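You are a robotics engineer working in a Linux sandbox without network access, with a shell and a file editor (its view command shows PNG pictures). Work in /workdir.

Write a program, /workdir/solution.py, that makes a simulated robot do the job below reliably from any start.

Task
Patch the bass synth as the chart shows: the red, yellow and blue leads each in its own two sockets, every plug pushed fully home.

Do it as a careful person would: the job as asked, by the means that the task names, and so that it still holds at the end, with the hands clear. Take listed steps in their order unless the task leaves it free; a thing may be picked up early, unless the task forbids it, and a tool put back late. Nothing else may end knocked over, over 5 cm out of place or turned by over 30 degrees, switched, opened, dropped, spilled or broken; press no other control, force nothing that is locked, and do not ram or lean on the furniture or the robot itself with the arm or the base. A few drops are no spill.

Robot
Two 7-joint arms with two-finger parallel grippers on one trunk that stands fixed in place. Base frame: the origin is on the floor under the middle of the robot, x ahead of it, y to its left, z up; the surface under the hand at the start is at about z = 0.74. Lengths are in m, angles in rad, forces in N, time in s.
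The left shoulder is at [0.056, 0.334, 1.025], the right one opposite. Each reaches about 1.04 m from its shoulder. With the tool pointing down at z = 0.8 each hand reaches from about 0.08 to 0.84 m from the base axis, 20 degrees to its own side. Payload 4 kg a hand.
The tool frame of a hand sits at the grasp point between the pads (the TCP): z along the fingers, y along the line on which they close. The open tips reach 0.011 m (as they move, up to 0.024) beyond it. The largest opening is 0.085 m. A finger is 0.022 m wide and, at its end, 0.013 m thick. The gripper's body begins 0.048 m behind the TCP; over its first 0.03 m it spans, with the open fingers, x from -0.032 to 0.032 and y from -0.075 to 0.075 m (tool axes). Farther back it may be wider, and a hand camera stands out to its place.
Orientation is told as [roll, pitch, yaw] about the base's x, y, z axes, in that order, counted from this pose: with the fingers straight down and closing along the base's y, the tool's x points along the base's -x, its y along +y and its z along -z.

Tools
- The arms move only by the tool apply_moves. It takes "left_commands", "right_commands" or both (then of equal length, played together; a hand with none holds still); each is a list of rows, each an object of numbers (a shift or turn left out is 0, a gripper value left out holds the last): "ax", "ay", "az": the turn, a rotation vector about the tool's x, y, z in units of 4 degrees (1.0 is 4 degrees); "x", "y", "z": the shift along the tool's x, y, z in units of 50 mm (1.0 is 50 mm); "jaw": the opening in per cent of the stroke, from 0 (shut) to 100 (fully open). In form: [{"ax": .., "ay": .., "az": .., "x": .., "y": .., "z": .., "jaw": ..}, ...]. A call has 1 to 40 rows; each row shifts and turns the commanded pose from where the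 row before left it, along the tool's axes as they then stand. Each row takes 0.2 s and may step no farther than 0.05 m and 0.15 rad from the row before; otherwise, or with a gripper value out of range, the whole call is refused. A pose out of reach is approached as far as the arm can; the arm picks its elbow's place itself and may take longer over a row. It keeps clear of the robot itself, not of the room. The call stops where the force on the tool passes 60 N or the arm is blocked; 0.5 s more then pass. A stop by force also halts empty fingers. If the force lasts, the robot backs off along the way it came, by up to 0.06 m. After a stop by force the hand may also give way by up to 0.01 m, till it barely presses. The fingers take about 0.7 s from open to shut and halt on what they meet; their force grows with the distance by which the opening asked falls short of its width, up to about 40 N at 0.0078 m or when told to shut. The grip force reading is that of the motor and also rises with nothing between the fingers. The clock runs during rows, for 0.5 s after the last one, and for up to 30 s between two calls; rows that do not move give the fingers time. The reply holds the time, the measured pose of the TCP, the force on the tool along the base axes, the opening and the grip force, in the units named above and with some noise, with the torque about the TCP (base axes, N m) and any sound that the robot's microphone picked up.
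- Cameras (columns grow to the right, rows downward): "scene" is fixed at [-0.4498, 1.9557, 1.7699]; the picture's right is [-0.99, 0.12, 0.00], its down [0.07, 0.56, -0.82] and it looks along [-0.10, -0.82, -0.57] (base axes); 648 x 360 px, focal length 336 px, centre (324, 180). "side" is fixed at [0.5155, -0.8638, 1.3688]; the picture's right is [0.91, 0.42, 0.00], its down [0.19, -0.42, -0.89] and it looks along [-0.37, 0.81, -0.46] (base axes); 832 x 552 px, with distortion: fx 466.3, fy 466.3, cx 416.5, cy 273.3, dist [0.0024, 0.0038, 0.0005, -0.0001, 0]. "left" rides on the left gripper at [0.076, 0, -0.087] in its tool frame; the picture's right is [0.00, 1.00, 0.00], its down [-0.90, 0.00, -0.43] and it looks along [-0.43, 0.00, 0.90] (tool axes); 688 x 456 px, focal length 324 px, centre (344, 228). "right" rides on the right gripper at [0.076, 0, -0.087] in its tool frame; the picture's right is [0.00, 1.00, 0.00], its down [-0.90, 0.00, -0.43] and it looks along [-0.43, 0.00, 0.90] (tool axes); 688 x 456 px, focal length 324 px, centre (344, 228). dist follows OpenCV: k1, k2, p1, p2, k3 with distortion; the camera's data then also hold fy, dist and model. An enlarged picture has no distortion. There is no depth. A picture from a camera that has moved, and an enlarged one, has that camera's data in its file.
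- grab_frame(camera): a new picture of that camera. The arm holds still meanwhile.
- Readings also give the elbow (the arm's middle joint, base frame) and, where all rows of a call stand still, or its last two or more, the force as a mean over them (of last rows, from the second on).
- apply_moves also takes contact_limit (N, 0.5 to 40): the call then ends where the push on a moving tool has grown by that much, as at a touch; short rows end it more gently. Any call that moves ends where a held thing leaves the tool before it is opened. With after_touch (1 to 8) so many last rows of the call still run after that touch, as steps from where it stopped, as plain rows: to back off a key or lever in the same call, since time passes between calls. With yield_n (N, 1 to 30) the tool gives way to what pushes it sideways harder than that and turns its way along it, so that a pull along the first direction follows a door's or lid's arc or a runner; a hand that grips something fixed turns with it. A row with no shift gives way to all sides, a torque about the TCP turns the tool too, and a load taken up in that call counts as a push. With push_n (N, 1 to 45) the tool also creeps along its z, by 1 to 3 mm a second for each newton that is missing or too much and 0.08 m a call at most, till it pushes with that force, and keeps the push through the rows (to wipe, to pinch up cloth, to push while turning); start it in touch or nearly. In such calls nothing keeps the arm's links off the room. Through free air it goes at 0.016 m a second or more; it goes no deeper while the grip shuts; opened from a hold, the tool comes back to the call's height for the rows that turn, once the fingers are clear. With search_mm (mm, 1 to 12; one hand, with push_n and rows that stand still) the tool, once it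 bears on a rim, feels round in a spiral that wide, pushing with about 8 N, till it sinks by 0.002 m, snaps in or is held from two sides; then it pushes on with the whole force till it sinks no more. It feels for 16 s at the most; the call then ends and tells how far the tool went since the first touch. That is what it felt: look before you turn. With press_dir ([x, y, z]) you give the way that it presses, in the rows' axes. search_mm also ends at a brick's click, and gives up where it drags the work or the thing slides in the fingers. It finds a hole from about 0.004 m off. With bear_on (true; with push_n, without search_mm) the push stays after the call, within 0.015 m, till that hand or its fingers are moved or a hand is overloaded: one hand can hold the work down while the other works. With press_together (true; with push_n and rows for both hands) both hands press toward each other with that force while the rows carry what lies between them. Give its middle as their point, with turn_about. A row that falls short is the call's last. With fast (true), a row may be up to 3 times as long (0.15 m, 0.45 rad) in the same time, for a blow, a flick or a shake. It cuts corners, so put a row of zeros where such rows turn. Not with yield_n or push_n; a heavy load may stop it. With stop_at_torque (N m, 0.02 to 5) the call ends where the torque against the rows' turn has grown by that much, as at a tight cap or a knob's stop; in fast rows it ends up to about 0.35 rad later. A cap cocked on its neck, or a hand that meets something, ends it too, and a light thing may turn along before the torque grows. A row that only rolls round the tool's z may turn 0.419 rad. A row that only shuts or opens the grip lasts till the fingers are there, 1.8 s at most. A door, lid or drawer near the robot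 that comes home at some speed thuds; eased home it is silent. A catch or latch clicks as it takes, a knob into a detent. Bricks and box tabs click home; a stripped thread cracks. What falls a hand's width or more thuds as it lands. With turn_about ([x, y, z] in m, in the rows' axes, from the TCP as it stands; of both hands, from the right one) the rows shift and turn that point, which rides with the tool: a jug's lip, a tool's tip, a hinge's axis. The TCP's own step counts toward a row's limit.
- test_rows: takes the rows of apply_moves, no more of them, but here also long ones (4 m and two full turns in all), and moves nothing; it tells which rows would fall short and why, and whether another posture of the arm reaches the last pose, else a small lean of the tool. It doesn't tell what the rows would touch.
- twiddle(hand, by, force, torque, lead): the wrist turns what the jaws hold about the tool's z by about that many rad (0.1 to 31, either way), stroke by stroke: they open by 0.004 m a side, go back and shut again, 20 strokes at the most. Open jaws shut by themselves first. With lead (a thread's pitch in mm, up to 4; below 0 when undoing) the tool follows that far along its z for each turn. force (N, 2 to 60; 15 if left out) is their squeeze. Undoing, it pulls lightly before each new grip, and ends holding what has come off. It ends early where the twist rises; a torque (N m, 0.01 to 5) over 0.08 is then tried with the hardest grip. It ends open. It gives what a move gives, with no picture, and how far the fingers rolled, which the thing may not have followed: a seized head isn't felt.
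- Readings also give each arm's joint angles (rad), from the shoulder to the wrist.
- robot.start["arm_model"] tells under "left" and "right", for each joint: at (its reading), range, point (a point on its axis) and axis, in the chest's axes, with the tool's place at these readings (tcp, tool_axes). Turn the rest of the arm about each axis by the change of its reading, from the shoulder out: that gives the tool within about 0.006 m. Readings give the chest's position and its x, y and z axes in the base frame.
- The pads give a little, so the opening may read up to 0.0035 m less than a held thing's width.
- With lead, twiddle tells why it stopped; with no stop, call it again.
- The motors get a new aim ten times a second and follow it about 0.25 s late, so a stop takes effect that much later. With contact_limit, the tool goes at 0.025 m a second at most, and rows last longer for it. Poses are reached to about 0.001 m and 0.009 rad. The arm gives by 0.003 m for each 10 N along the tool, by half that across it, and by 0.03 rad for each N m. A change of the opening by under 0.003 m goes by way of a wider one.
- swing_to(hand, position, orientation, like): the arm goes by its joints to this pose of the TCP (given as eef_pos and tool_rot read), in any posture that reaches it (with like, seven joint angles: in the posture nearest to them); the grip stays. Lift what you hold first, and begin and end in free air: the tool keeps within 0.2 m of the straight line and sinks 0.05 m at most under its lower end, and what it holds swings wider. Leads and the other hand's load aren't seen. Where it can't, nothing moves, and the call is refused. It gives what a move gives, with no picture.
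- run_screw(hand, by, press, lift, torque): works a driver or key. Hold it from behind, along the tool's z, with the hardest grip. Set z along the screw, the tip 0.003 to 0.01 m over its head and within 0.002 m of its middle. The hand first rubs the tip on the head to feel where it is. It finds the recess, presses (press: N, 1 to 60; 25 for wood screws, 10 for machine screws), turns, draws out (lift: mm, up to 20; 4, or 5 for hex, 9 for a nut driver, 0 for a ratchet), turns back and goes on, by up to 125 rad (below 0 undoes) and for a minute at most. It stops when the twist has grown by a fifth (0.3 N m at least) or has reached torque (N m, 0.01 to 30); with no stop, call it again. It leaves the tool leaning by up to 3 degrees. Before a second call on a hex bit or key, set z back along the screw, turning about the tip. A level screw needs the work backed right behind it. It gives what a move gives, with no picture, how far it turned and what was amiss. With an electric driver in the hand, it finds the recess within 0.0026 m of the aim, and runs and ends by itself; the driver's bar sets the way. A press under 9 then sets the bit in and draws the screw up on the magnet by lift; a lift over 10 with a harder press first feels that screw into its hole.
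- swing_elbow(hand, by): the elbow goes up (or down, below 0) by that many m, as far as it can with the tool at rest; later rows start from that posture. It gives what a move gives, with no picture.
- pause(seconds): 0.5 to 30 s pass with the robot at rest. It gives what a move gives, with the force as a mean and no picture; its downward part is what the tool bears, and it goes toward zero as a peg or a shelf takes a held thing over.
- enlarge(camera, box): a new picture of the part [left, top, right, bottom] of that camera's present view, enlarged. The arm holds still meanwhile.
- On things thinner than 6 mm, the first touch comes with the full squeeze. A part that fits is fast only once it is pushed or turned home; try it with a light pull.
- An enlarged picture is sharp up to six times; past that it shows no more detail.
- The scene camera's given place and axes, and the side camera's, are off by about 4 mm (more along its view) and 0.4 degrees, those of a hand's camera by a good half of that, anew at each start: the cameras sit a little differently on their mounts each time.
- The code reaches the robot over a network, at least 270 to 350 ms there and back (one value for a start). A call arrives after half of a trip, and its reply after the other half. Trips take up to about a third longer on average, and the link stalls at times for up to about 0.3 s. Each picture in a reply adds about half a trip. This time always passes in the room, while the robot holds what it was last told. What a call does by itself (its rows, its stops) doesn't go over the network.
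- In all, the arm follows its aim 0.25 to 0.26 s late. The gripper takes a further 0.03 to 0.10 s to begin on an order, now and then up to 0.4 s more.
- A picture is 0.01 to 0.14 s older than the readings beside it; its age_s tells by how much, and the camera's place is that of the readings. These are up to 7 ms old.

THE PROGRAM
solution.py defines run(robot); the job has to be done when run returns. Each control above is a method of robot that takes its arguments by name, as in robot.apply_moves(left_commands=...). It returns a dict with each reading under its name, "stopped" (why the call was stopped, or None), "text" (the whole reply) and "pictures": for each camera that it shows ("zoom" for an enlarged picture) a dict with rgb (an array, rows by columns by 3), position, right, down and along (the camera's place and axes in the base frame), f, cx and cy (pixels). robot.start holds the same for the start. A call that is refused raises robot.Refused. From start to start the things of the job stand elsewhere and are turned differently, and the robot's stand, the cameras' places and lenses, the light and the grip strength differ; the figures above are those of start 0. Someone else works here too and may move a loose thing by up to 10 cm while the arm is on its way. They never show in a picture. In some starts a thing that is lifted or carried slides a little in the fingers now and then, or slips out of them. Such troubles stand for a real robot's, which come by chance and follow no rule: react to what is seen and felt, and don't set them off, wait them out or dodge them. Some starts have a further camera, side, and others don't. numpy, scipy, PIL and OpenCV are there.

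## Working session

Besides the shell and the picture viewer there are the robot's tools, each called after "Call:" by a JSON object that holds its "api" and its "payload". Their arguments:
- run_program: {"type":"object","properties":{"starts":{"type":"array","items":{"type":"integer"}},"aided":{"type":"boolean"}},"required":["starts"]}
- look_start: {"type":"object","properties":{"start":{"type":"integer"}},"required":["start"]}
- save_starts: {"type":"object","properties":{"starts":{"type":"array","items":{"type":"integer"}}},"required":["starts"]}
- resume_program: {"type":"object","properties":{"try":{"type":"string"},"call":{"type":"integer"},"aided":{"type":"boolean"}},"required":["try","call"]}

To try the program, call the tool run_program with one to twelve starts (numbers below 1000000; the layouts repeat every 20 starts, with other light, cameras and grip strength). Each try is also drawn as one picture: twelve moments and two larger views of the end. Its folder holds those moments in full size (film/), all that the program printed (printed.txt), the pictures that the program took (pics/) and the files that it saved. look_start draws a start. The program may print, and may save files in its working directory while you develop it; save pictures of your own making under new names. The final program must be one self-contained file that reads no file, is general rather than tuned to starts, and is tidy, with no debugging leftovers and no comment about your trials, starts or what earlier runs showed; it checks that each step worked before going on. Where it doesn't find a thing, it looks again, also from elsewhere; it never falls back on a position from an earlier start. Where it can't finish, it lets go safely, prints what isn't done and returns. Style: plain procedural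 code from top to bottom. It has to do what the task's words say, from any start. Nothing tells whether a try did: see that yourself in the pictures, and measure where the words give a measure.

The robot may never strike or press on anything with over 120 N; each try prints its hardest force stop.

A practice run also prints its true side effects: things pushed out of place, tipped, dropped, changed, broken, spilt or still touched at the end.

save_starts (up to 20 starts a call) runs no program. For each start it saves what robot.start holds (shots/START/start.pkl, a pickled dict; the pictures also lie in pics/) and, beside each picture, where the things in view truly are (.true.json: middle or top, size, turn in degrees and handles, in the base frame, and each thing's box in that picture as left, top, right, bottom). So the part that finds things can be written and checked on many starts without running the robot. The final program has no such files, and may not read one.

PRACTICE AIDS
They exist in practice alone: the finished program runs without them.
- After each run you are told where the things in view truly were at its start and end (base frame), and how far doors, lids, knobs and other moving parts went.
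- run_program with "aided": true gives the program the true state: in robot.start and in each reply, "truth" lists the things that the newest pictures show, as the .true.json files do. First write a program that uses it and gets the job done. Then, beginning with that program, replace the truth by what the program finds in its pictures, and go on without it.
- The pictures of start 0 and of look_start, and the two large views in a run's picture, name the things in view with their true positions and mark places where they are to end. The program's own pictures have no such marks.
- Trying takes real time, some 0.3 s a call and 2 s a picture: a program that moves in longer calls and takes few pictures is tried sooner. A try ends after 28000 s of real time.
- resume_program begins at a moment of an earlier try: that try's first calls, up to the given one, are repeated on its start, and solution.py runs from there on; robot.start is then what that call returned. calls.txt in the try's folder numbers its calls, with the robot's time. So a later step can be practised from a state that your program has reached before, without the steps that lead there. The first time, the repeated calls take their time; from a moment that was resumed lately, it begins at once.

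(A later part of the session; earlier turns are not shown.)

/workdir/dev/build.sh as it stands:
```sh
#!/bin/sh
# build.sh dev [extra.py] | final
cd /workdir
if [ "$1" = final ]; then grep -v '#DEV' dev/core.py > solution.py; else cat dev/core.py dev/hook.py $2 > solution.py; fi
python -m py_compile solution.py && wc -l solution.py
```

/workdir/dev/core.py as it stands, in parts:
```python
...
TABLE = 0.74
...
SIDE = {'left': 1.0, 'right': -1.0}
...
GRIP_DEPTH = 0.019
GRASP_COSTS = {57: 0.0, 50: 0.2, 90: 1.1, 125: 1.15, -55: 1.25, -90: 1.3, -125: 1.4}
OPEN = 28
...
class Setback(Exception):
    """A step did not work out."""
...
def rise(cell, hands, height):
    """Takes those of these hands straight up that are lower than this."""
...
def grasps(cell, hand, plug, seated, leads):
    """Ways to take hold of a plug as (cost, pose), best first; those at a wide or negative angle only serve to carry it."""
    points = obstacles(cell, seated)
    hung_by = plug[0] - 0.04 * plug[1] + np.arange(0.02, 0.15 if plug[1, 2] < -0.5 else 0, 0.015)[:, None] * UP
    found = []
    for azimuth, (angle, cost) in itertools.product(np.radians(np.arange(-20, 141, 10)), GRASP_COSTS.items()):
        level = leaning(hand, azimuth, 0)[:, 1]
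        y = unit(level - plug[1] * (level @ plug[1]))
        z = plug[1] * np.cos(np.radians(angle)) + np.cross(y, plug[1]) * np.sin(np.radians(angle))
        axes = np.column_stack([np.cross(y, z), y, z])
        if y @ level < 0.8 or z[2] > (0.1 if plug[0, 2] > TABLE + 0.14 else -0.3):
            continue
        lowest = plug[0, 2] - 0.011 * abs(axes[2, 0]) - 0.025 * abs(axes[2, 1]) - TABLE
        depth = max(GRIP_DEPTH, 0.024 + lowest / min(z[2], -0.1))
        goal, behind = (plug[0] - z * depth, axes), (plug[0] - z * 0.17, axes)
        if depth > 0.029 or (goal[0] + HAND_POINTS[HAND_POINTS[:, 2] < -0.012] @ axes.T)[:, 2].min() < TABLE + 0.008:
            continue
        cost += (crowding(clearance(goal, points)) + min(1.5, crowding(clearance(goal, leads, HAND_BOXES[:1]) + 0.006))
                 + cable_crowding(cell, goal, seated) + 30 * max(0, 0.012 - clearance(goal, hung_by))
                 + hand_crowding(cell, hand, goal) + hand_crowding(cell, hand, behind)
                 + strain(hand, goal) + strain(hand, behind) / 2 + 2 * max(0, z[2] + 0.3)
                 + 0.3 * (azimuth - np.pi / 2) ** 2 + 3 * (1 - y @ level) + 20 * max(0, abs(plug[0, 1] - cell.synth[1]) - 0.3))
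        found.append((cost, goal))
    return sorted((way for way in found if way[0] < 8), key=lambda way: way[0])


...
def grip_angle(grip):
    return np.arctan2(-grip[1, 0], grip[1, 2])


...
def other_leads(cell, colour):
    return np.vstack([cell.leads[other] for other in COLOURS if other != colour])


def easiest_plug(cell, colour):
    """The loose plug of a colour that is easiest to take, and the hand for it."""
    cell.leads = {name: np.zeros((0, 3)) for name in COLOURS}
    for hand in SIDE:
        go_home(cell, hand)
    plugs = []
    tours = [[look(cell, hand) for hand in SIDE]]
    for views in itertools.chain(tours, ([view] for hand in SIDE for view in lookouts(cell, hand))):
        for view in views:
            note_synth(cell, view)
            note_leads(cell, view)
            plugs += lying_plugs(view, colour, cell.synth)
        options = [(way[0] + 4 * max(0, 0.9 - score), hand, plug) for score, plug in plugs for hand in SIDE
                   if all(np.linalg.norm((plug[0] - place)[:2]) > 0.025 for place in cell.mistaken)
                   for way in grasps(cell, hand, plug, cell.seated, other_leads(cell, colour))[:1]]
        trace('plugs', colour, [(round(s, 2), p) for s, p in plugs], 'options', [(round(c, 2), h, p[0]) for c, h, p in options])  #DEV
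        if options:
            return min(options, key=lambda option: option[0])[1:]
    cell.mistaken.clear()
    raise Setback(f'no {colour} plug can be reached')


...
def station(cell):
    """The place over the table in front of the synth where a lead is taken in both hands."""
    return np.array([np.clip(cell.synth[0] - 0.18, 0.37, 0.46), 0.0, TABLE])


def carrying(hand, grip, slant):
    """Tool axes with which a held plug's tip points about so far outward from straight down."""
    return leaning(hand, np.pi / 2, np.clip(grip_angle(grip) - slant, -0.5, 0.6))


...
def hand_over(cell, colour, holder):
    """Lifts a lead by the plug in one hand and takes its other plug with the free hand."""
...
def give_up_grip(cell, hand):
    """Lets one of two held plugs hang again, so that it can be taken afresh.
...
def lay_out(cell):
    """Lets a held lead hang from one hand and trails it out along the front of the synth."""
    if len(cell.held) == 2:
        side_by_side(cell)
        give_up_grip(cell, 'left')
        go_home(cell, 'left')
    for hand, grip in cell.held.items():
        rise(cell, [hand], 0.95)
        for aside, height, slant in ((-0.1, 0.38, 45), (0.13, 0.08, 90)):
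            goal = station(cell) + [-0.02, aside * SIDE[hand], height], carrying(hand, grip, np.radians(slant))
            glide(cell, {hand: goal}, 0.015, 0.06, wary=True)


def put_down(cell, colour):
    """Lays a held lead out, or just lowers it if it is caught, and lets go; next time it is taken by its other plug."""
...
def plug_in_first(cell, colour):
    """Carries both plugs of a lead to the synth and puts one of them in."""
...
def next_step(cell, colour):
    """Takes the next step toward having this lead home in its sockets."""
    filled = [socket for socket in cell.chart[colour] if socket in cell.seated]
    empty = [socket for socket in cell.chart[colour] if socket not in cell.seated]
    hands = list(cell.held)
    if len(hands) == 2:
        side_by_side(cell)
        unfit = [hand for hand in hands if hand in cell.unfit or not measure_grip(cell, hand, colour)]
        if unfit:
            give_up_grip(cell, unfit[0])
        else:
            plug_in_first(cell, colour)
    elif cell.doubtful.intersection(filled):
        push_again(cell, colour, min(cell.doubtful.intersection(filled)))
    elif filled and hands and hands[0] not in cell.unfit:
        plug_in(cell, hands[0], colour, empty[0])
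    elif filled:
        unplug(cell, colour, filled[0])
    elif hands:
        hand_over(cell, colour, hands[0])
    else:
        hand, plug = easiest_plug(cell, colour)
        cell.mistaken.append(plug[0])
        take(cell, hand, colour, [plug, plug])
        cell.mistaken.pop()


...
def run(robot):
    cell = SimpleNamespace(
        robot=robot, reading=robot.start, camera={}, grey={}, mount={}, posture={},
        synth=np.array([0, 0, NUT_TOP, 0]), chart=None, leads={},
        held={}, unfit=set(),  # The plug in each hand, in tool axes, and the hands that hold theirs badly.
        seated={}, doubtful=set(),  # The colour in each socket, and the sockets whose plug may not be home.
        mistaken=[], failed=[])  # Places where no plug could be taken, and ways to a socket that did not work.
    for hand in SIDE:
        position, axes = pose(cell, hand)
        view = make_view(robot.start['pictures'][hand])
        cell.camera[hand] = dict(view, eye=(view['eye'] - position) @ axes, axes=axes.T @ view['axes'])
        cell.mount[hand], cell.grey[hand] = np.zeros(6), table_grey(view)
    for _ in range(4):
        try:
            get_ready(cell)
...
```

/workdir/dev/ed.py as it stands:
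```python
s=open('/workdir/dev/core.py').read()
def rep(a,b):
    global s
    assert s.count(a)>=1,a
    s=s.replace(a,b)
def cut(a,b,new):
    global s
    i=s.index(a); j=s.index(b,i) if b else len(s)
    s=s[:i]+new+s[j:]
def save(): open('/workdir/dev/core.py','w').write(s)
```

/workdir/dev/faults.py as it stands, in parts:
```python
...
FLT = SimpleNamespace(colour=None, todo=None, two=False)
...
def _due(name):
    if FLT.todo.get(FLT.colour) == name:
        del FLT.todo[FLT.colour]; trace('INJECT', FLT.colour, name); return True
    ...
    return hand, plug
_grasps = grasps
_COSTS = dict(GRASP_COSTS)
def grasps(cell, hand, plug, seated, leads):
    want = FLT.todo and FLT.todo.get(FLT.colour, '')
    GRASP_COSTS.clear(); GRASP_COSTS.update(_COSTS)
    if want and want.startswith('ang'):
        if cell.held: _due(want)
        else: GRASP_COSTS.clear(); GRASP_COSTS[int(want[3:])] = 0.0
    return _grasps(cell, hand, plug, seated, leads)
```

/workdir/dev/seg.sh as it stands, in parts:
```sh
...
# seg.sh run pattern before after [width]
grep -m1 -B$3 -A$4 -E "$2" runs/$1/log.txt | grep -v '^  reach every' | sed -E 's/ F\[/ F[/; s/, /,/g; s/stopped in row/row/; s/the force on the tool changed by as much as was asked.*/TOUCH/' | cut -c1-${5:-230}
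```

```bash
cd /workdir; grep -A330 -m1 'INJECT yellow put1' runs/028_start48/log.txt | grep -E '^==|SETBACK|^plugs|FIT|STOP|heard|short' | sed -E 's/, /,/g; s/stopped in row/row/; s/the force on the tool changed by as much as was asked.*/TOUCH/' | cut -c1-330 | head -48; for r in 40 45; do echo == $r;  grep -E 'INJECT|FIT sight' runs/028_start$r/log.txt | sed -E 's/.*\[\[([^]]*)\].*tilt/\1 tilt/' | tr '\n' ';'; done
```

```text
~886.2 #341 shift<put_down<trace_state L [0.3501,0.1288,0.7678] F[0.1,-0.6,1.9] o0.0127 q[0.4,1.0,-0.8,1.8,0.9,1.3,-0.1] e1.25 STOP row 11 (left hand): TOUCH
== step #345 t=902 yellow held () unfit () seated () doubtful ()
plugs yellow ((1.000,[[0.3205,-0.1831,0.7464],[-0.1713,-0.9793,-0.1076]]),(0.990,[[0.3508,0.1403,0.7465],[0.0239,0.9997,0.0035]]),(1.000,[[0.3487,0.1445,0.7464],[-0.014,0.9788,-0.2041]]),(0.990,[[0.3162,-0.183,0.7465],[-0.1422,-0.9816,0.1276]]),(0.750,[[0.3738,-0.4543,0.7466],[-0.0843,0.9792,-0.1843]]),(0.860,[[0.2683,-0.4617,0.
 FIT sight 1.000 [[0.3168,-0.1823,0.7467],[-0.1627,-0.9864,-0.0228]] d [0.6,0.7,0.2] deg 8.710 TRUE err [-0.3,-0.1,0.4] tilt 88.692 90
 FIT last look 1.000 [[0.3168,-0.1825,0.7466],[-0.1623,-0.9867,0.0079]] d [0.0,-0.2,-0.1] deg 1.763 TRUE err [-0.3,-0.3,0.7] tilt 89.545 90
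~927.3 #360 shift<close_on<take R [0.32,-0.1651,0.7758] F[0.5,0.2,1.5] o0.0234 q[0.3,1.0,-0.8,1.9,0.9,1.3,-0.3] e1.25 STOP row 3 (right hand): TOUCH
  short [-0.2,-0.9,11.5]
 FIT sight 0.999 [[0.3167,-0.1824,0.7465],[-0.1627,-0.9864,-0.0228]] d [-0.1,-0.1,-0.2] deg 0.006 TRUE err [-0.4,-0.2,0.2] tilt 88.696 90
 FIT last look 1.000 [[0.3169,-0.1825,0.7464],[-0.1632,-0.9866,0.0086]] d [0.2,-0.1,-0.1] deg 1.798 TRUE err [-0.2,-0.3,0.5] tilt 89.506 90
~945.5 #374 shift<close_on<take R [0.3195,-0.1661,0.7753] F[0.3,0.1,1.4] o0.0234 q[0.3,1.0,-0.8,1.9,0.9,1.3,-0.3] e1.26 STOP row 4 (right hand): TOUCH
  short [1.0,0.2,10.1]
 FIT sight 1.000 [[0.3169,-0.1827,0.7462],[-0.162,-0.9866,-0.019]] d [0.2,-0.3,-0.4] deg 0.217 TRUE err [-0.2,-0.6,-0.1] tilt 88.909 90
 FIT last look 1.000 [[0.3169,-0.1828,0.7461],[-0.1633,-0.9866,0.0072]] d [0.0,-0.1,0.0] deg 1.508 TRUE err [-0.2,-0.6,0.2] tilt 89.585 90
~963.6 #388 shift<close_on<take R [0.3195,-0.1659,0.7753] F[0.3,0.0,2.3] o0.0234 q[0.3,1.0,-0.8,1.9,0.9,1.3,-0.3] e1.25 STOP row 2 (right hand): TOUCH
  short [0.9,0.1,10.2]
 FIT sight 0.998 [[0.3166,-0.1823,0.7469],[-0.1617,-0.9866,-0.0235]] d [0.5,0.7,0.4] deg 8.743 TRUE err [-0.5,-0.2,0.6] tilt 88.651 90
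 FIT last look 1.000 [[0.3169,-0.1825,0.7465],[-0.163,-0.9866,0.0063]] d [0.2,-0.2,-0.3] deg 1.711 TRUE err [-0.2,-0.3,0.6] tilt 89.640 90
~981.8 #402 shift<close_on<take R [0.3197,-0.1655,0.7756] F[-0.5,-0.9,0.8] o0.0234 q[0.3,1.0,-0.8,1.9,0.9,1.3,-0.3] e1.26 STOP row 3 (right hand): TOUCH
  short [-0.1,-0.5,11.1]
 FIT sight 1.000 [[0.3167,-0.1824,0.7464],[-0.1626,-0.9863,-0.0266]] d [0.1,0.0,-0.4] deg 0.183 TRUE err [-0.4,-0.2,0.1] tilt 88.477 90
 FIT last look 1.000 [[0.317,-0.1826,0.7464],[-0.1621,-0.9868,0.0066]] d [0.3,-0.3,0.0] deg 1.899 TRUE err [-0.1,-0.5,0.5] tilt 89.624 90
~999.7 #416 shift<close_on<take R [0.3195,-0.1656,0.7756] F[0.3,-0.1,1.5] o0.0234 q[0.3,1.0,-0.8,1.9,0.9,1.3,-0.3] e1.26 STOP row 3 (right hand): TOUCH
  short [-0.2,-0.6,11.3]
 FIT sight 1.000 [[0.3168,-0.1822,0.7463],[-0.1631,-0.9863,-0.026]] d [0.1,0.2,-0.2] deg 0.039 TRUE err [-1.3,-0.0,-0.1] tilt 88.508 90
 FIT last look 1.000 [[0.3172,-0.1825,0.7466],[-0.1628,-0.9867,-0.0008]] d [0.3,-0.3,0.3] deg 1.446 TRUE err [-1.0,-0.3,0.6] tilt 89.954 90
~1016.6 #429 shift<close_on<take R [0.3202,-0.1619,0.7788] F[-1.2,-0.3,1.7] o0.0234 q[0.3,1.0,-0.8,1.9,0.9,1.3,-0.2] e1.26 STOP row 6 (right hand): TOUCH
  short [-1.4,-0.1,15.7]
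SETBACK yellow the yellow plug could not be taken
== step #434 t=1032 yellow held () unfit () seated () doubtful ()
plugs yellow ((1.000,[[0.3206,-0.1832,0.7464],[-0.1659,-0.9789,-0.1195]]),(1.000,[[0.3206,-0.1832,0.7464],[-0.1662,-0.979,-0.1185]]),(0.990,[[0.3507,0.1401,0.7465],[0.0273,0.9996,-0.0014]]),(1.000,[[0.3489,0.1442,0.7464],[-0.0223,0.9817,-0.189]]),(0.980,[[0.3163,-0.1834,0.7465],[-0.1405,-0.9816,0.1289]]),(0.750,[[0.3744,-0.4542,
 FIT sight None
 FIT sight None
SETBACK yellow the yellow plug could not be taken
== step #450 t=1062 yellow held () unfit () seated () doubtful ()
plugs yellow ((1.000,[[0.3205,-0.1831,0.7464],[-0.1647,-0.9804,-0.1084]]),(0.990,[[0.3507,0.14,0.7465],[0.0254,0.9997,-0.0068]]),(1.000,[[0.3489,0.1451,0.7464],[-0.0197,0.9772,-0.2112]]),(0.980,[[0.3166,-0.1831,0.7465],[-0.1398,-0.9825,0.1234]]),(0.950,[[0.2682,-0.4564,0.7464],[0.2031,0.9172,0.3427]])) options ()
plugs yellow ((1.000,[[0.3205,-0.1831,0.7464],[-0.1647,-0.9804,-0.1084]]),(0.990,[[0.3507,0.14,0.7465],[0.0254,0.9997,-0.0068]]),(1.000,[[0.3489,0.1451,0.7464],[-0.0197,0.9772,-0.2112]]),(0.980,[[0.3166,-0.1831,0.7465],[-0.1398,-0.9825,0.1234]]),(0.950,[[0.2682,-0.4564,0.7464],[0.2031,0.9172,0.3427]]),(1.000,[[0.3205,-0.1834,0.7
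plugs yellow ((1.000,[[0.3205,-0.1831,0.7464],[-0.1647,-0.9804,-0.1084]]),(0.990,[[0.3507,0.14,0.7465],[0.0254,0.9997,-0.0068]]),(1.000,[[0.3489,0.1451,0.7464],[-0.0197,0.9772,-0.2112]]),(0.980,[[0.3166,-0.1831,0.7465],[-0.1398,-0.9825,0.1234]]),(0.950,[[0.2682,-0.4564,0.7464],[0.2031,0.9172,0.3427]]),(1.000,[[0.3205,-0.1834,0.7
 FIT sight None
 FIT sight None
SETBACK yellow the yellow plug could not be taken
== step #470 t=1099 yellow held () unfit () seated () doubtful ()
plugs yellow ((1.000,[[0.3205,-0.1827,0.7464],[-0.1733,-0.9779,-0.1173]]),(1.000,[[0.3205,-0.1827,0.7464],[-0.1708,-0.9784,-0.1163]]),(0.990,[[0.3504,0.1404,0.7465],[0.0239,0.9997,0.002]]),(1.000,[[0.3486,0.1456,0.7464],[-0.0167,0.9766,-0.2143]]),(1.000,[[0.3488,0.1449,0.7464],[-0.0207,0.982,-0.1875]]),(0.980,[[0.3163,-0.1831,0.
plugs yellow ((1.000,[[0.3205,-0.1827,0.7464],[-0.1733,-0.9779,-0.1173]]),(1.000,[[0.3205,-0.1827,0.7464],[-0.1708,-0.9784,-0.1163]]),(0.990,[[0.3504,0.1404,0.7465],[0.0239,0.9997,0.002]]),(1.000,[[0.3486,0.1456,0.7464],[-0.0167,0.9766,-0.2143]]),(1.000,[[0.3488,0.1449,0.7464],[-0.0207,0.982,-0.1875]]),(0.980,[[0.3163,-0.1831,0.
plugs yellow ((1.000,[[0.3205,-0.1827,0.7464],[-0.1733,-0.9779,-0.1173]]),(1.000,[[0.3205,-0.1827,0.7464],[-0.1708,-0.9784,-0.1163]]),(0.990,[[0.3504,0.1404,0.7465],[0.0239,0.9997,0.002]]),(1.000,[[0.3486,0.1456,0.7464],[-0.0167,0.9766,-0.2143]]),(1.000,[[0.3488,0.1449,0.7464],[-0.0207,0.982,-0.1875]]),(0.980,[[0.3163,-0.1831,0.
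plugs yellow ((1.000,[[0.3205,-0.1827,0.7464],[-0.1733,-0.9779,-0.1173]]),(1.000,[[0.3205,-0.1827,0.7464],[-0.1708,-0.9784,-0.1163]]),(0.990,[[0.3504,0.1404,0.7465],[0.0239,0.9997,0.002]]),(1.000,[[0.3486,0.1456,0.7464],[-0.0167,0.9766,-0.2143]]),(1.000,[[0.3488,0.1449,0.7464],[-0.0207,0.982,-0.1875]]),(0.980,[[0.3163,-0.1831,0.
plugs yellow ((1.000,[[0.3205,-0.1827,0.7464],[-0.1733,-0.9779,-0.1173]]),(1.000,[[0.3205,-0.1827,0.7464],[-0.1708,-0.9784,-0.1163]]),(0.990,[[0.3504,0.1404,0.7465],[0.0239,0.9997,0.002]]),(1.000,[[0.3486,0.1456,0.7464],[-0.0167,0.9766,-0.2143]]),(1.000,[[0.3488,0.1449,0.7464],[-0.0207,0.982,-0.1875]]),(0.980,[[0.3163,-0.1831,0.
 FIT sight None
 FIT sight None
== 40
0.3875, -0.0116, 0.7468 tilt 87.679 90;INJECT blue ang-90;0.3749, 0.2334, 0.9154 tilt 4.014 3;0.3694, -0.044, 0.9138 tilt 38.696 50;0.3708, -0.0423, 0.9236 tilt 46.742 48;0.3682, -0.0438, 0.9248 tilt 35.669 38;0.3301, 0.1789, 0.7472 tilt 88.664 90;0.3646, 0.0342, 0.9107 tilt 2.721 3;INJECT yellow put2;0.3251, -0.1822, 0.7461 tilt 89.377 90;0.4011, -0.0307, 0.9406 tilt 15.931 15;0.3935, 0.0446, 0.9155 tilt 21.158 21;0.3261, -0.0061, 0.746 tilt 88.538 90;INJECT red ang90;0.3759, -0.0263, 0.9158 tilt 2.681 3;0.3664, 0.0411, 0.9121 tilt 12.715 12;== 45
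0.4508, -0.149, 0.7474 tilt 89.176 90;0.4455, -0.0315, 0.9101 tilt 3.029 3;INJECT blue put2;0.4616, 0.1833, 0.7462 tilt 88.931 89;0.4439, 0.0346, 0.9118 tilt 20.301 21;0.4966, 0.218, 0.7467 tilt 88.692 90;INJECT yellow ang125;0.4365, 0.0208, 0.9287 tilt 3.797 3;0.4442, -0.0396, 0.9129 tilt 2.977 3;0.3572, 0.0928, 0.7466 tilt 89.295 90;0.4349, 0.0324, 0.9078 tilt 3.622 3;
```

```bash
cd /workdir; python - <<'EOF'
exec(open('dev/ed.py').read())
rep('-55: 1.25, -90: 1.3, -125: 1.4}', '-55: 2.0, -90: 2.05, -125: 2.1}')
rep('''        if y @ level < 0.8 or z[2] > (0.1 if plug[0, 2] > TABLE + 0.14 else -0.3):
''', '''        if y @ level < 0.8 or z[2] > (0.1 if cell.held else -0.3) or (cell.held and not 0 < angle < 60):
''')
rep('''        options = [(way[0] + 4 * max(0, 0.9 - score), hand, plug) for score, plug in plugs for hand in SIDE
                   if all(np.linalg.norm((plug[0] - place)[:2]) > 0.025 for place in cell.mistaken)
                   for way in grasps(cell, hand, plug, cell.seated, other_leads(cell, colour))[:1]]
''', '''        doubts = [4 * max(0, 0.9 - score) + 2 * sum(np.linalg.norm((plug[0] - place)[:2]) < 0.025 for place in cell.mistaken)
                  for score, plug in plugs]
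        options = [(cost + doubt, hand, plug) for doubt, (_, plug) in zip(doubts, plugs) for hand in SIDE
                   for cost, _ in grasps(cell, hand, plug, cell.seated, other_leads(cell, colour))[:1] if cost + doubt < 8]
''')
rep('''        rise(cell, [hand], 0.95)
        for aside, height, slant in ((-0.1, 0.38, 45), (0.13, 0.08, 90)):
            goal = station(cell) + [-0.02, aside * SIDE[hand], height], carrying(hand, grip, np.radians(slant))
''', '''        rise(cell, [hand], 0.95)
        way = np.sign(grip_angle(grip))
        for aside, height, slant in ((-0.1, 0.38, 45), (0.13, 0.08, 90)):
            goal = station(cell) + [-0.02, way * aside * SIDE[hand], height], carrying(hand, grip, way * np.radians(slant))
''')
rep('''and trails it out along the front of the synth."""''', '''and trails it out, tip first, along the front of the synth."""''')
rep('''            give_up_grip(cell, unfit[0])
        else:
            plug_in_first(cell, colour)
''', '''            give_up_grip(cell, unfit[0])
            raise Setback('a plug has to be gripped afresh')
        plug_in_first(cell, colour)
''')
rep('''    elif hands:
        hand_over(cell, colour, hands[0])
''', '''    elif hands and grip_angle(cell.held[hands[0]]) < 0:
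        put_down(cell, colour)
    elif hands:
        hand_over(cell, colour, hands[0])
''')
rep('''# Places where no plug could be taken, and ways to a socket that did not work.''', '''# The plugs' places and the ways to a socket that have not worked out.''')
save()
EOF
python - <<'EOF'
s=open('/workdir/dev/faults.py').read()
i=s.index('_grasps = grasps')
s=s[:i]+'''_COSTS = dict(GRASP_COSTS)
_trace_state2 = trace_state
def trace_state(cell, colour):
    _trace_state2(cell, colour)
    want = FLT.todo.get(colour, '')
    GRASP_COSTS.update(_COSTS)
    if want.startswith('ang') and _due(want):
        for k in GRASP_COSTS: GRASP_COSTS[k] = 0.0 if k == int(want[3:]) else _COSTS[k] + 4
'''
open('/workdir/dev/faults.py','w').write(s)
EOF
cat > dev/ft.py <<'EOF'

FAULT_TABLE = """FAULTS = {4: '- ang-55 put2', 0: 'ang-90 ang125 ang-55', 1: 'ang-125 - put2', 8: '- put1 ang-55', 10: 'ang-55 - ang-55', 7: 'ang90 synth lead', 3: 'lift0 sideR put1', 14: 'second wait2 synth2'}"""
EOF
sh dev/build.sh dev "dev/ft.py dev/faults.py"
```

```text
1535 solution.py
```

Call:
{"api": "run_program", "payload": {"starts": [44,40,41,48,50,47,43,54], "aided": true}}

```text
start 44: the program ran to its end; ended at 980 s after 416 calls; force stops 0; side effects: none; picture: runs/029_start44/film.png
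truly, at the start (base frame, m): patch lead middle [0.364, 0.142, 0.743]; patch plug middle [0.394, 0.316, 0.747], turned -10.0 degrees; patch plug middle [0.333, -0.031, 0.747], turned -10.0 degrees; patch lead middle [0.371, -0.035, 0.743]; patch plug middle [0.382, 0.141, 0.747], turned -4.0 degrees; patch plug middle [0.359, -0.21, 0.747], turned -4.0 degrees; patch lead middle [0.442, 0.008, 0.743]; patch plug middle [0.447, 0.184, 0.747], turned -2.0 degrees; patch plug middle [0.437, -0.168, 0.747], turned -2.0 degrees; diffuser block middle [0.556, -0.375, 0.78], turned -93.0 degrees; diffuser block middle [0.484, -0.377, 0.78], turned -92.0 degrees; diffuser block middle [0.412, -0.376, 0.78], turned -92.0 degrees; diffuser block middle [0.628, -0.38, 0.78], turned -94.0 degrees; bass synth tone knob middle [0.537, 0.134, 0.805], turned to 200.0 degrees (shut 0.0, open 300.0); diffuser block middle [0.34, -0.377, 0.78], turned -86.0 degrees; bass synth decay knob middle [0.532, 0.072, 0.805], turned to 120.0 degrees (shut 0.0, open 300.0)
truly, at the end (base frame, m): patch lead middle [0.537, -0.021, 0.903]; patch plug middle [0.563, 0.001, 0.807], turned 169.0 degrees; patch plug middle [0.517, 0.005, 0.807], turned -75.0 degrees; patch lead middle [0.541, -0.075, 0.908]; patch plug middle [0.514, -0.036, 0.807], turned 112.0 degrees; patch plug middle [0.553, -0.121, 0.807], turned 56.0 degrees; patch lead middle [0.552, -0.064, 0.907]; patch plug middle [0.606, -0.043, 0.807], turned 94.0 degrees; patch plug middle [0.51, -0.077, 0.807], turned 63.0 degrees; diffuser block middle [0.412, -0.376, 0.78], turned -92.0 degrees; diffuser block middle [0.484, -0.377, 0.78], turned -92.0 degrees; diffuser block middle [0.34, -0.377, 0.78], turned -86.0 degrees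; diffuser block middle [0.556, -0.375, 0.78], turned -93.0 degrees; diffuser block middle [0.412, -0.456, 0.755], turned -90.0 degrees; diffuser block middle [0.484, -0.46, 0.755], turned -93.0 degrees; diffuser block middle [0.34, -0.458, 0.755], turned -91.0 degrees
truly, parts that move: bass synth tone knob turns from 0 (shut) to 300 (open) degrees: 200 at the start, 200 to 200 on the way, 200 at the end; bass synth decay knob turns from 0 (shut) to 300 (open) degrees: 120 at the start, 120 to 120 on the way, 120 at the end; bass synth tune knob turns from 0 (shut) to 300 (open) degrees: 150 at the start, 150 to 150 on the way, 150 at the end; bass synth rate knob turns from 0 (shut) to 300 (open) degrees: 90 at the start, 90 to 90 on the way, 90 at the end
blue lead: a plug has to be gripped afresh
All three leads are patched.

start 40: the program ran to its end; ended at 999 s after 418 calls; force stops 0; side effects: none; picture: runs/029_start40/film.png
truly, at the start (base frame, m): patch lead middle [0.293, 0.153, 0.743]; patch plug middle [0.258, 0.326, 0.747], turned 11.0 degrees; patch plug middle [0.328, -0.019, 0.747], turned 11.0 degrees; patch lead middle [0.349, 0.017, 0.743]; patch plug middle [0.329, 0.192, 0.747], turned 7.0 degrees; patch plug middle [0.369, -0.158, 0.747], turned 7.0 degrees; patch lead middle [0.413, 0.15, 0.743]; patch plug middle [0.439, 0.324, 0.747], turned -9.0 degrees; patch plug middle [0.386, -0.024, 0.747], turned -9.0 degrees; diffuser block middle [0.506, -0.325, 0.78], turned -93.0 degrees; bass synth tone knob middle [0.477, 0.177, 0.805], turned to 200.0 degrees (shut 0.0, open 300.0); diffuser block middle [0.578, -0.33, 0.78], turned -94.0 degrees; bass synth tune knob middle [0.539, 0.179, 0.805],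 turned to 150.0 degrees (shut 0.0, open 300.0); diffuser block middle [0.434, -0.327, 0.78], turned -92.0 degrees; bass synth decay knob middle [0.479, 0.115, 0.805], turned to 120.0 degrees (shut 0.0, open 300.0); diffuser block middle [0.362, -0.326, 0.78], turned -92.0 degrees
truly, at the end (base frame, m): patch lead middle [0.492, 0.021, 0.902]; patch plug middle [0.518, 0.048, 0.807], turned 89.0 degrees; patch plug middle [0.471, 0.047, 0.807], turned -18.0 degrees; patch lead middle [0.498, -0.039, 0.907]; patch plug middle [0.473, 0.006, 0.807], turned 102.0 degrees; patch plug middle [0.521, -0.075, 0.807], turned 69.0 degrees; patch lead middle [0.518, -0.008, 0.908]; patch plug middle [0.565, 0.009, 0.807], turned 90.0 degrees; patch plug middle [0.474, -0.035, 0.807], turned 74.0 degrees; diffuser block middle [0.434, -0.327, 0.78], turned -92.0 degrees; diffuser block middle [0.362, -0.326, 0.78], turned -92.0 degrees; diffuser block middle [0.506, -0.325, 0.78], turned -93.0 degrees; diffuser block middle [0.434, -0.41, 0.755], turned -93.0 degrees; diffuser block middle [0.29, -0.327, 0.78], turned -86.0 degrees; diffuser block middle [0.362, -0.406, 0.755], turned -90.0 degrees; bass synth tone knob middle [0.477, 0.177, 0.805], turned to 200.0 degrees (shut 0.0, open 300.0)
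truly, parts that move: bass synth tone knob turns from 0 (shut) to 300 (open) degrees: 200 at the start, 200 to 200 on the way, 200 at the end; bass synth tune knob turns from 0 (shut) to 300 (open) degrees: 150 at the start, 150 to 150 on the way, 150 at the end; bass synth decay knob turns from 0 (shut) to 300 (open) degrees: 120 at the start, 120 to 120 on the way, 120 at the end; bass synth rate knob turns from 0 (shut) to 300 (open) degrees: 90 at the start, 90 to 90 on the way, 90 at the end
yellow lead: a plug has to be gripped afresh
All three leads are patched.

start 41: the program ran to its end; ended at 919 s after 397 calls; force stops 0; side effects: none; picture: runs/029_start41/film.png
truly, at the start (base frame, m): patch lead middle [0.278, -0.031, 0.743]; patch plug middle [0.268, 0.145, 0.747], turned 3.0 degrees; patch plug middle [0.289, -0.206, 0.747], turned 3.0 degrees; patch lead middle [0.33, 0.001, 0.743]; patch plug middle [0.332, 0.177, 0.747], turned -1.0 degrees; patch plug middle [0.329, -0.175, 0.747], turned -1.0 degrees; patch lead middle [0.41, -0.031, 0.743]; patch plug middle [0.418, 0.145, 0.747], turned -3.0 degrees; patch plug middle [0.402, -0.207, 0.747], turned -3.0 degrees; bass synth tone knob middle [0.529, 0.167, 0.805], turned to 200.0 degrees (shut 0.0, open 300.0); bass synth decay knob middle [0.519, 0.106, 0.805], turned to 120.0 degrees (shut 0.0, open 300.0); bass synth tune knob middle [0.59, 0.157, 0.805], turned to 150.0 degrees (shut 0.0, open 300.0); bass synth rate knob middle [0.58, 0.096, 0.805], turned to 90.0 degrees (shut 0.0, open 300.0); diffuser block middle [0.506, -0.375, 0.78], turned -93.0 degrees; diffuser block middle [0.434, -0.377, 0.78], turned -92.0 degrees; bass synth middle [0.548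, 0.034, 0.769], turned -99.0 degrees
truly, at the end (base frame, m): patch lead middle [0.534, 0.002, 0.891]; patch plug middle [0.545, 0.033, 0.807], turned -156.0 degrees; patch plug middle [0.5, 0.04, 0.807], turned -74.0 degrees; patch lead middle [0.513, -0.053, 0.906]; patch plug middle [0.493, -0.001, 0.807], turned 94.0 degrees; patch plug middle [0.526, -0.089, 0.807], turned 62.0 degrees; patch lead middle [0.539, -0.038, 0.907]; patch plug middle [0.584, -0.015, 0.807], turned 94.0 degrees; patch plug middle [0.487, -0.041, 0.807], turned 64.0 degrees; diffuser block middle [0.434, -0.377, 0.78], turned -92.0 degrees; diffuser block middle [0.362, -0.376, 0.78], turned -92.0 degrees; diffuser block middle [0.506, -0.375, 0.78], turned -93.0 degrees; diffuser block middle [0.29, -0.377, 0.78], turned -86.0 degrees; diffuser block middle [0.434, -0.46, 0.755], turned -93.0 degrees; diffuser block middle [0.578, -0.38, 0.78], turned -94.0 degrees; diffuser block middle [0.362, -0.456, 0.755], turned -90.0 degrees
truly, parts that move: bass synth tone knob turns from 0 (shut) to 300 (open) degrees: 200 at the start, 200 to 200 on the way, 200 at the end; bass synth decay knob turns from 0 (shut) to 300 (open) degrees: 120 at the start, 120 to 120 on the way, 120 at the end; bass synth tune knob turns from 0 (shut) to 300 (open) degrees: 150 at the start, 150 to 150 on the way, 150 at the end; bass synth rate knob turns from 0 (shut) to 300 (open) degrees: 90 at the start, 90 to 90 on the way, 90 at the end
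blue lead: a plug has to be gripped afresh
All three leads are patched.

start 48: the program ran to its end; ended at 1025 s after 462 calls; force stops 0; side effects: none; picture: runs/029_start48/film.png
truly, at the start (base frame, m): patch lead middle [0.294, 0.021, 0.743]; patch plug middle [0.282, 0.196, 0.747], turned 4.0 degrees; patch plug middle [0.306, -0.155, 0.747], turned 4.0 degrees; patch lead middle [0.359, -0.036, 0.743]; patch plug middle [0.353, 0.14, 0.747], turned 2.0 degrees; patch plug middle [0.365, -0.211, 0.747], turned 2.0 degrees; patch lead middle [0.427, 0.021, 0.743]; patch plug middle [0.426, 0.197, 0.747], turned 0.0 degrees; patch plug middle [0.427, -0.155, 0.747], turned 0.0 degrees; bass synth tone knob middle [0.49, 0.129, 0.805], turned to 200.0 degrees (shut 0.0, open 300.0); bass synth tune knob middle [0.552, 0.132, 0.805], turned to 150.0 degrees (shut 0.0, open 300.0); bass synth decay knob middle [0.493, 0.067, 0.805], turned to 120.0 degrees (shut 0.0, open 300.0); bass synth rate knob middle [0.555, 0.07, 0.805], turned to 90.0 degrees (shut 0.0, open 300.0); diffuser block middle [0.434, -0.377, 0.78], turned -92.0 degrees; diffuser block middle [0.506, -0.375, 0.78], turned -93.0 degrees; diffuser block middle [0.362, -0.376, 0.78], turned -92.0 degrees
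truly, at the end (base frame, m): patch lead middle [0.508, -0.026, 0.903]; patch plug middle [0.534, 0.001, 0.807], turned 91.0 degrees; patch plug middle [0.488, -0.002, 0.807], turned -4.0 degrees; patch lead middle [0.521, -0.091, 0.906]; patch plug middle [0.49, -0.042, 0.807], turned 103.0 degrees; patch plug middle [0.54, -0.122, 0.807], turned 59.0 degrees; patch lead middle [0.533, -0.057, 0.908]; patch plug middle [0.582, -0.037, 0.807], turned 104.0 degrees; patch plug middle [0.492, -0.084, 0.807], turned 65.0 degrees; diffuser block middle [0.434, -0.377, 0.78], turned -92.0 degrees; diffuser block middle [0.362, -0.376, 0.78], turned -92.0 degrees; diffuser block middle [0.506, -0.375, 0.78], turned -93.0 degrees; diffuser block middle [0.29, -0.377, 0.78], turned -86.0 degrees; diffuser block middle [0.434, -0.46, 0.755], turned -93.0 degrees; diffuser block middle [0.362, -0.456, 0.755], turned -90.0 degrees; diffuser block middle [0.578, -0.38, 0.78], turned -94.0 degrees
truly, parts that move: bass synth tone knob turns from 0 (shut) to 300 (open) degrees: 200 at the start, 200 to 200 on the way, 200 at the end; bass synth tune knob turns from 0 (shut) to 300 (open) degrees: 150 at the start, 150 to 150 on the way, 150 at the end; bass synth decay knob turns from 0 (shut) to 300 (open) degrees: 120 at the start, 120 to 120 on the way, 120 at the end; bass synth rate knob turns from 0 (shut) to 300 (open) degrees: 90 at the start, 90 to 90 on the way, 90 at the end
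blue lead: a plug has to be gripped afresh
yellow lead: the yellow plug could not be taken
All three leads are patched.

start 50: the program ran to its end; ended at 831 s after 365 calls; force stops 0; side effects: none; picture: runs/029_start50/film.png
truly, at the start (base frame, m): patch lead middle [0.388, 0.09, 0.743]; patch plug middle [0.416, 0.264, 0.747], turned -9.0 degrees; patch plug middle [0.359, -0.084, 0.747], turned -9.0 degrees; patch lead middle [0.451, -0.01, 0.743]; patch plug middle [0.461, 0.166, 0.747], turned -4.0 degrees; patch plug middle [0.44, -0.185, 0.747], turned -4.0 degrees; patch lead middle [0.487, 0.004, 0.743]; patch plug middle [0.5, 0.179, 0.747], turned -4.0 degrees; patch plug middle [0.474, -0.172, 0.747], turned -4.0 degrees; bass synth tone knob middle [0.591, 0.164, 0.805], turned to 200.0 degrees (shut 0.0, open 300.0); bass synth decay knob middle [0.599, 0.102, 0.805], turned to 120.0 degrees (shut 0.0, open 300.0); bass synth tune knob middle [0.653, 0.172, 0.805], turned to 150.0 degrees (shut 0.0, open 300.0); bass synth rate knob middle [0.661, 0.11, 0.805], turned to 90.0 degrees (shut 0.0, open 300.0); diffuser block middle [0.534, -0.377, 0.78], turned -92.0 degrees; diffuser block middle [0.462, -0.376, 0.78], turned -92.0 degrees; bass synth middle [0.647, 0.042, 0.769], turned -83.0 degrees
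truly, at the end (base frame, m): patch lead middle [0.623, 0.011, 0.903]; patch plug middle [0.645, 0.04, 0.807], turned 123.0 degrees; patch plug middle [0.599, 0.034, 0.807], turned -6.0 degrees; patch lead middle [0.639, -0.046, 0.907]; patch plug middle [0.604, -0.007, 0.807], turned 91.0 degrees; patch plug middle [0.661, -0.083, 0.807], turned 72.0 degrees; patch lead middle [0.666, -0.043, 0.896]; patch plug middle [0.696, 0.005, 0.807], turned -138.0 degrees; patch plug middle [0.61, -0.048, 0.807], turned -52.0 degrees; diffuser block middle [0.39, -0.377, 0.78], turned -86.0 degrees; diffuser block middle [0.462, -0.376, 0.78], turned -92.0 degrees; diffuser block middle [0.534, -0.377, 0.78], turned -92.0 degrees; diffuser block middle [0.39, -0.457, 0.755], turned -91.0 degrees; diffuser block middle [0.462, -0.455, 0.755], turned -90.0 degrees; harmonica box middle [0.41, 0.49, 0.751], turned -93.0 degrees; diffuser block middle [0.606, -0.375, 0.78], turned -93.0 degrees
truly, parts that move: bass synth tone knob turns from 0 (shut) to 300 (open) degrees: 200 at the start, 200 to 200 on the way, 200 at the end; bass synth decay knob turns from 0 (shut) to 300 (open) degrees: 120 at the start, 120 to 120 on the way, 120 at the end; bass synth tune knob turns from 0 (shut) to 300 (open) degrees: 150 at the start, 150 to 150 on the way, 150 at the end; bass synth rate knob turns from 0 (shut) to 300 (open) degrees: 90 at the start, 90 to 90 on the way, 90 at the end
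All three leads are patched.

start 47: the program ran to its end; ended at 768 s after 363 calls; force stops 0; side effects: none; picture: runs/029_start47/film.png
truly, at the start (base frame, m): patch lead middle [0.399, 0.006, 0.743]; patch plug middle [0.375, 0.18, 0.747], turned -172.0 degrees; patch plug middle [0.422, -0.169, 0.747], turned 8.0 degrees; patch lead middle [0.414, 0.096, 0.745]; patch plug middle [0.444, 0.269, 0.746], turned 169.0 degrees; patch plug middle [0.38, -0.076, 0.747], turned -8.0 degrees; patch lead middle [0.488, 0.065, 0.743]; patch plug middle [0.482, 0.241, 0.747], turned 2.0 degrees; patch plug middle [0.494, -0.111, 0.747], turned 2.0 degrees; diffuser block middle [0.39, -0.327, 0.78], turned -86.0 degrees; diffuser block middle [0.462, -0.326, 0.78], turned -92.0 degrees; bass synth tone knob middle [0.63, 0.172, 0.805], turned to 200.0 degrees (shut 0.0, open 300.0); bass synth decay knob middle [0.618, 0.111, 0.805], turned to 120.0 degrees (shut 0.0, open 300.0); diffuser block middle [0.534, -0.327, 0.78], turned -92.0 degrees; bass synth tune knob middle [0.691, 0.16, 0.805], turned to 150.0 degrees (shut 0.0, open 300.0); bass synth rate knob middle [0.678, 0.099, 0.805], turned to 90.0 degrees (shut 0.0, open 300.0)
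truly, at the end (base frame, m): patch lead middle [0.608, 0.022, 0.905]; patch plug middle [0.641, 0.037, 0.807], turned 106.0 degrees; patch plug middle [0.595, 0.046, 0.807], turned -21.0 degrees; patch lead middle [0.607, -0.05, 0.906]; patch plug middle [0.587, 0.006, 0.807], turned 130.0 degrees; patch plug middle [0.617, -0.084, 0.807], turned 55.0 degrees; patch lead middle [0.628, -0.028, 0.908]; patch plug middle [0.678, -0.012, 0.807], turned 105.0 degrees; patch plug middle [0.579, -0.035, 0.807], turned 62.0 degrees; diffuser block middle [0.39, -0.327, 0.78], turned -86.0 degrees; diffuser block middle [0.462, -0.326, 0.78], turned -92.0 degrees; diffuser block middle [0.534, -0.327, 0.78], turned -92.0 degrees; diffuser block middle [0.39, -0.407, 0.755], turned -91.0 degrees; diffuser block middle [0.462, -0.405, 0.755], turned -90.0 degrees; diffuser block middle [0.606, -0.325, 0.78], turned -93.0 degrees; harmonica box middle [0.41, 0.54, 0.751], turned -93.0 degrees
truly, parts that move: bass synth tone knob turns from 0 (shut) to 300 (open) degrees: 200 at the start, 200 to 200 on the way, 200 at the end; bass synth decay knob turns from 0 (shut) to 300 (open) degrees: 120 at the start, 120 to 120 on the way, 120 at the end; bass synth tune knob turns from 0 (shut) to 300 (open) degrees: 150 at the start, 150 to 150 on the way, 150 at the end; bass synth rate knob turns from 0 (shut) to 300 (open) degrees: 90 at the start, 90 to 90 on the way, 90 at the end
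blue lead: a plug has to be gripped afresh
yellow lead: the sockets are not where they were
red lead: the red plug could not be taken
All three leads are patched.

start 43: the program ran to its end; ended at 892 s after 392 calls; force stops 0; side effects: none; picture: runs/029_start43/film.png
truly, at the start (base frame, m): patch lead middle [0.366, 0.061, 0.743]; patch plug middle [0.362, 0.237, 0.747], turned -179.0 degrees; patch plug middle [0.374, -0.115, 0.747], turned 3.0 degrees; patch lead middle [0.396, -0.05, 0.743]; patch plug middle [0.416, 0.125, 0.747], turned -4.0 degrees; patch plug middle [0.366, -0.224, 0.747], turned 169.0 degrees; patch lead middle [0.46, 0.043, 0.743]; patch plug middle [0.478, 0.218, 0.747], turned -6.0 degrees; patch plug middle [0.442, -0.132, 0.747], turned -6.0 degrees; diffuser block middle [0.484, -0.427, 0.78], turned -92.0 degrees; diffuser block middle [0.556, -0.425, 0.78], turned -93.0 degrees; diffuser block middle [0.412, -0.426, 0.78], turned -92.0 degrees; diffuser block middle [0.628, -0.43, 0.78], turned -94.0 degrees; bass synth tone knob middle [0.527, 0.098, 0.805], turned to 200.0 degrees (shut 0.0, open 300.0); bass synth decay knob middle [0.524, 0.036, 0.805], turned to 120.0 degrees (shut 0.0, open 300.0); diffuser block middle [0.34, -0.427, 0.78], turned -86.0 degrees
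truly, at the end (base frame, m): patch lead middle [0.531, -0.052, 0.906]; patch plug middle [0.559, -0.033, 0.807], turned 98.0 degrees; patch plug middle [0.512, -0.031, 0.807], turned 16.0 degrees; patch lead middle [0.547, -0.118, 0.903]; patch plug middle [0.511, -0.072, 0.807], turned 91.0 degrees; patch plug middle [0.554, -0.156, 0.807], turned 61.0 degrees; patch lead middle [0.555, -0.114, 0.904]; patch plug middle [0.603, -0.076, 0.807], turned 105.0 degrees; patch plug middle [0.509, -0.113, 0.807], turned 61.0 degrees; diffuser block middle [0.412, -0.426, 0.78], turned -92.0 degrees; diffuser block middle [0.484, -0.427, 0.78], turned -92.0 degrees; diffuser block middle [0.34, -0.427, 0.78], turned -86.0 degrees; diffuser block middle [0.556, -0.425, 0.78], turned -93.0 degrees; demo tin middle [0.445, 0.44, 0.748], turned -90.0 degrees; harmonica box middle [0.36, 0.44, 0.751], turned -93.0 degrees; diffuser block middle [0.412, -0.506, 0.755], turned -90.0 degrees
truly, parts that move: bass synth tone knob turns from 0 (shut) to 300 (open) degrees: 200 at the start, 200 to 200 on the way, 200 at the end; bass synth decay knob turns from 0 (shut) to 300 (open) degrees: 120 at the start, 120 to 120 on the way, 120 at the end; bass synth rate knob turns from 0 (shut) to 300 (open) degrees: 90 at the start, 90 to 90 on the way, 90 at the end; bass synth tune knob turns from 0 (shut) to 300 (open) degrees: 150 at the start, 150 to 150 on the way, 150 at the end
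blue lead: a plug has slipped out of the fingers
yellow lead: a plug has to be gripped afresh
All three leads are patched.

start 54: the program ran to its end; ended at 1096 s after 487 calls; force stops 0; side effects: none; picture: runs/029_start54/film.png
truly, at the start (base frame, m): patch lead middle [0.362, 0.083, 0.744]; patch plug middle [0.374, 0.258, 0.747], turned -4.0 degrees; patch plug middle [0.341, -0.091, 0.747], turned 24.0 degrees; patch lead middle [0.359, -0.014, 0.744]; patch plug middle [0.38, 0.16, 0.747], turned -1.0 degrees; patch plug middle [0.338, -0.189, 0.747], turned 172.0 degrees; patch lead middle [0.461, -0.036, 0.743]; patch plug middle [0.491, 0.138, 0.747], turned -10.0 degrees; patch plug middle [0.43, -0.209, 0.747], turned -10.0 degrees; bass synth tone knob middle [0.58, 0.127, 0.805], turned to 200.0 degrees (shut 0.0, open 300.0); bass synth decay knob middle [0.584, 0.065, 0.805], turned to 120.0 degrees (shut 0.0, open 300.0); bass synth tune knob middle [0.642, 0.131, 0.805], turned to 150.0 degrees (shut 0.0, open 300.0); bass synth rate knob middle [0.645, 0.069, 0.805], turned to 90.0 degrees (shut 0.0, open 300.0); bass synth middle [0.627, 0.002, 0.769], turned -87.0 degrees; patch chart middle [0.832, 0.095, 0.873], turned -89.0 degrees; diffuser block middle [0.412, -0.376, 0.78], turned -92.0 degrees
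truly, at the end (base frame, m): patch lead middle [0.592, -0.023, 0.904]; patch plug middle [0.624, 0.0, 0.807], turned 107.0 degrees; patch plug middle [0.579, -0.003, 0.807], turned -25.0 degrees; patch lead middle [0.621, -0.089, 0.899]; patch plug middle [0.581, -0.044, 0.807], turned 88.0 degrees; patch plug middle [0.631, -0.123, 0.807], turned 18.0 degrees; patch lead middle [0.615, -0.079, 0.899]; patch plug middle [0.673, -0.039, 0.807], turned 93.0 degrees; patch plug middle [0.583, -0.085, 0.807], turned -62.0 degrees; diffuser block middle [0.412, -0.376, 0.78], turned -92.0 degrees; diffuser block middle [0.484, -0.377, 0.78], turned -92.0 degrees; diffuser block middle [0.34, -0.377, 0.78], turned -86.0 degrees; diffuser block middle [0.556, -0.375, 0.78], turned -93.0 degrees; diffuser block middle [0.412, -0.456, 0.755], turned -90.0 degrees; diffuser block middle [0.484, -0.46, 0.755], turned -93.0 degrees; diffuser block middle [0.34, -0.458, 0.755], turned -91.0 degrees
truly, parts that move: bass synth tone knob turns from 0 (shut) to 300 (open) degrees: 200 at the start, 200 to 200 on the way, 200 at the end; bass synth decay knob turns from 0 (shut) to 300 (open) degrees: 120 at the start, 120 to 120 on the way, 120 at the end; bass synth tune knob turns from 0 (shut) to 300 (open) degrees: 150 at the start, 150 to 150 on the way, 150 at the end; bass synth rate knob turns from 0 (shut) to 300 (open) degrees: 90 at the start, 90 to 90 on the way, 90 at the end
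blue lead: the blue plug has slid in the fingers
yellow lead: a plug has slipped out of the fingers
red lead: the sockets are not where they were
All three leads are patched.
```

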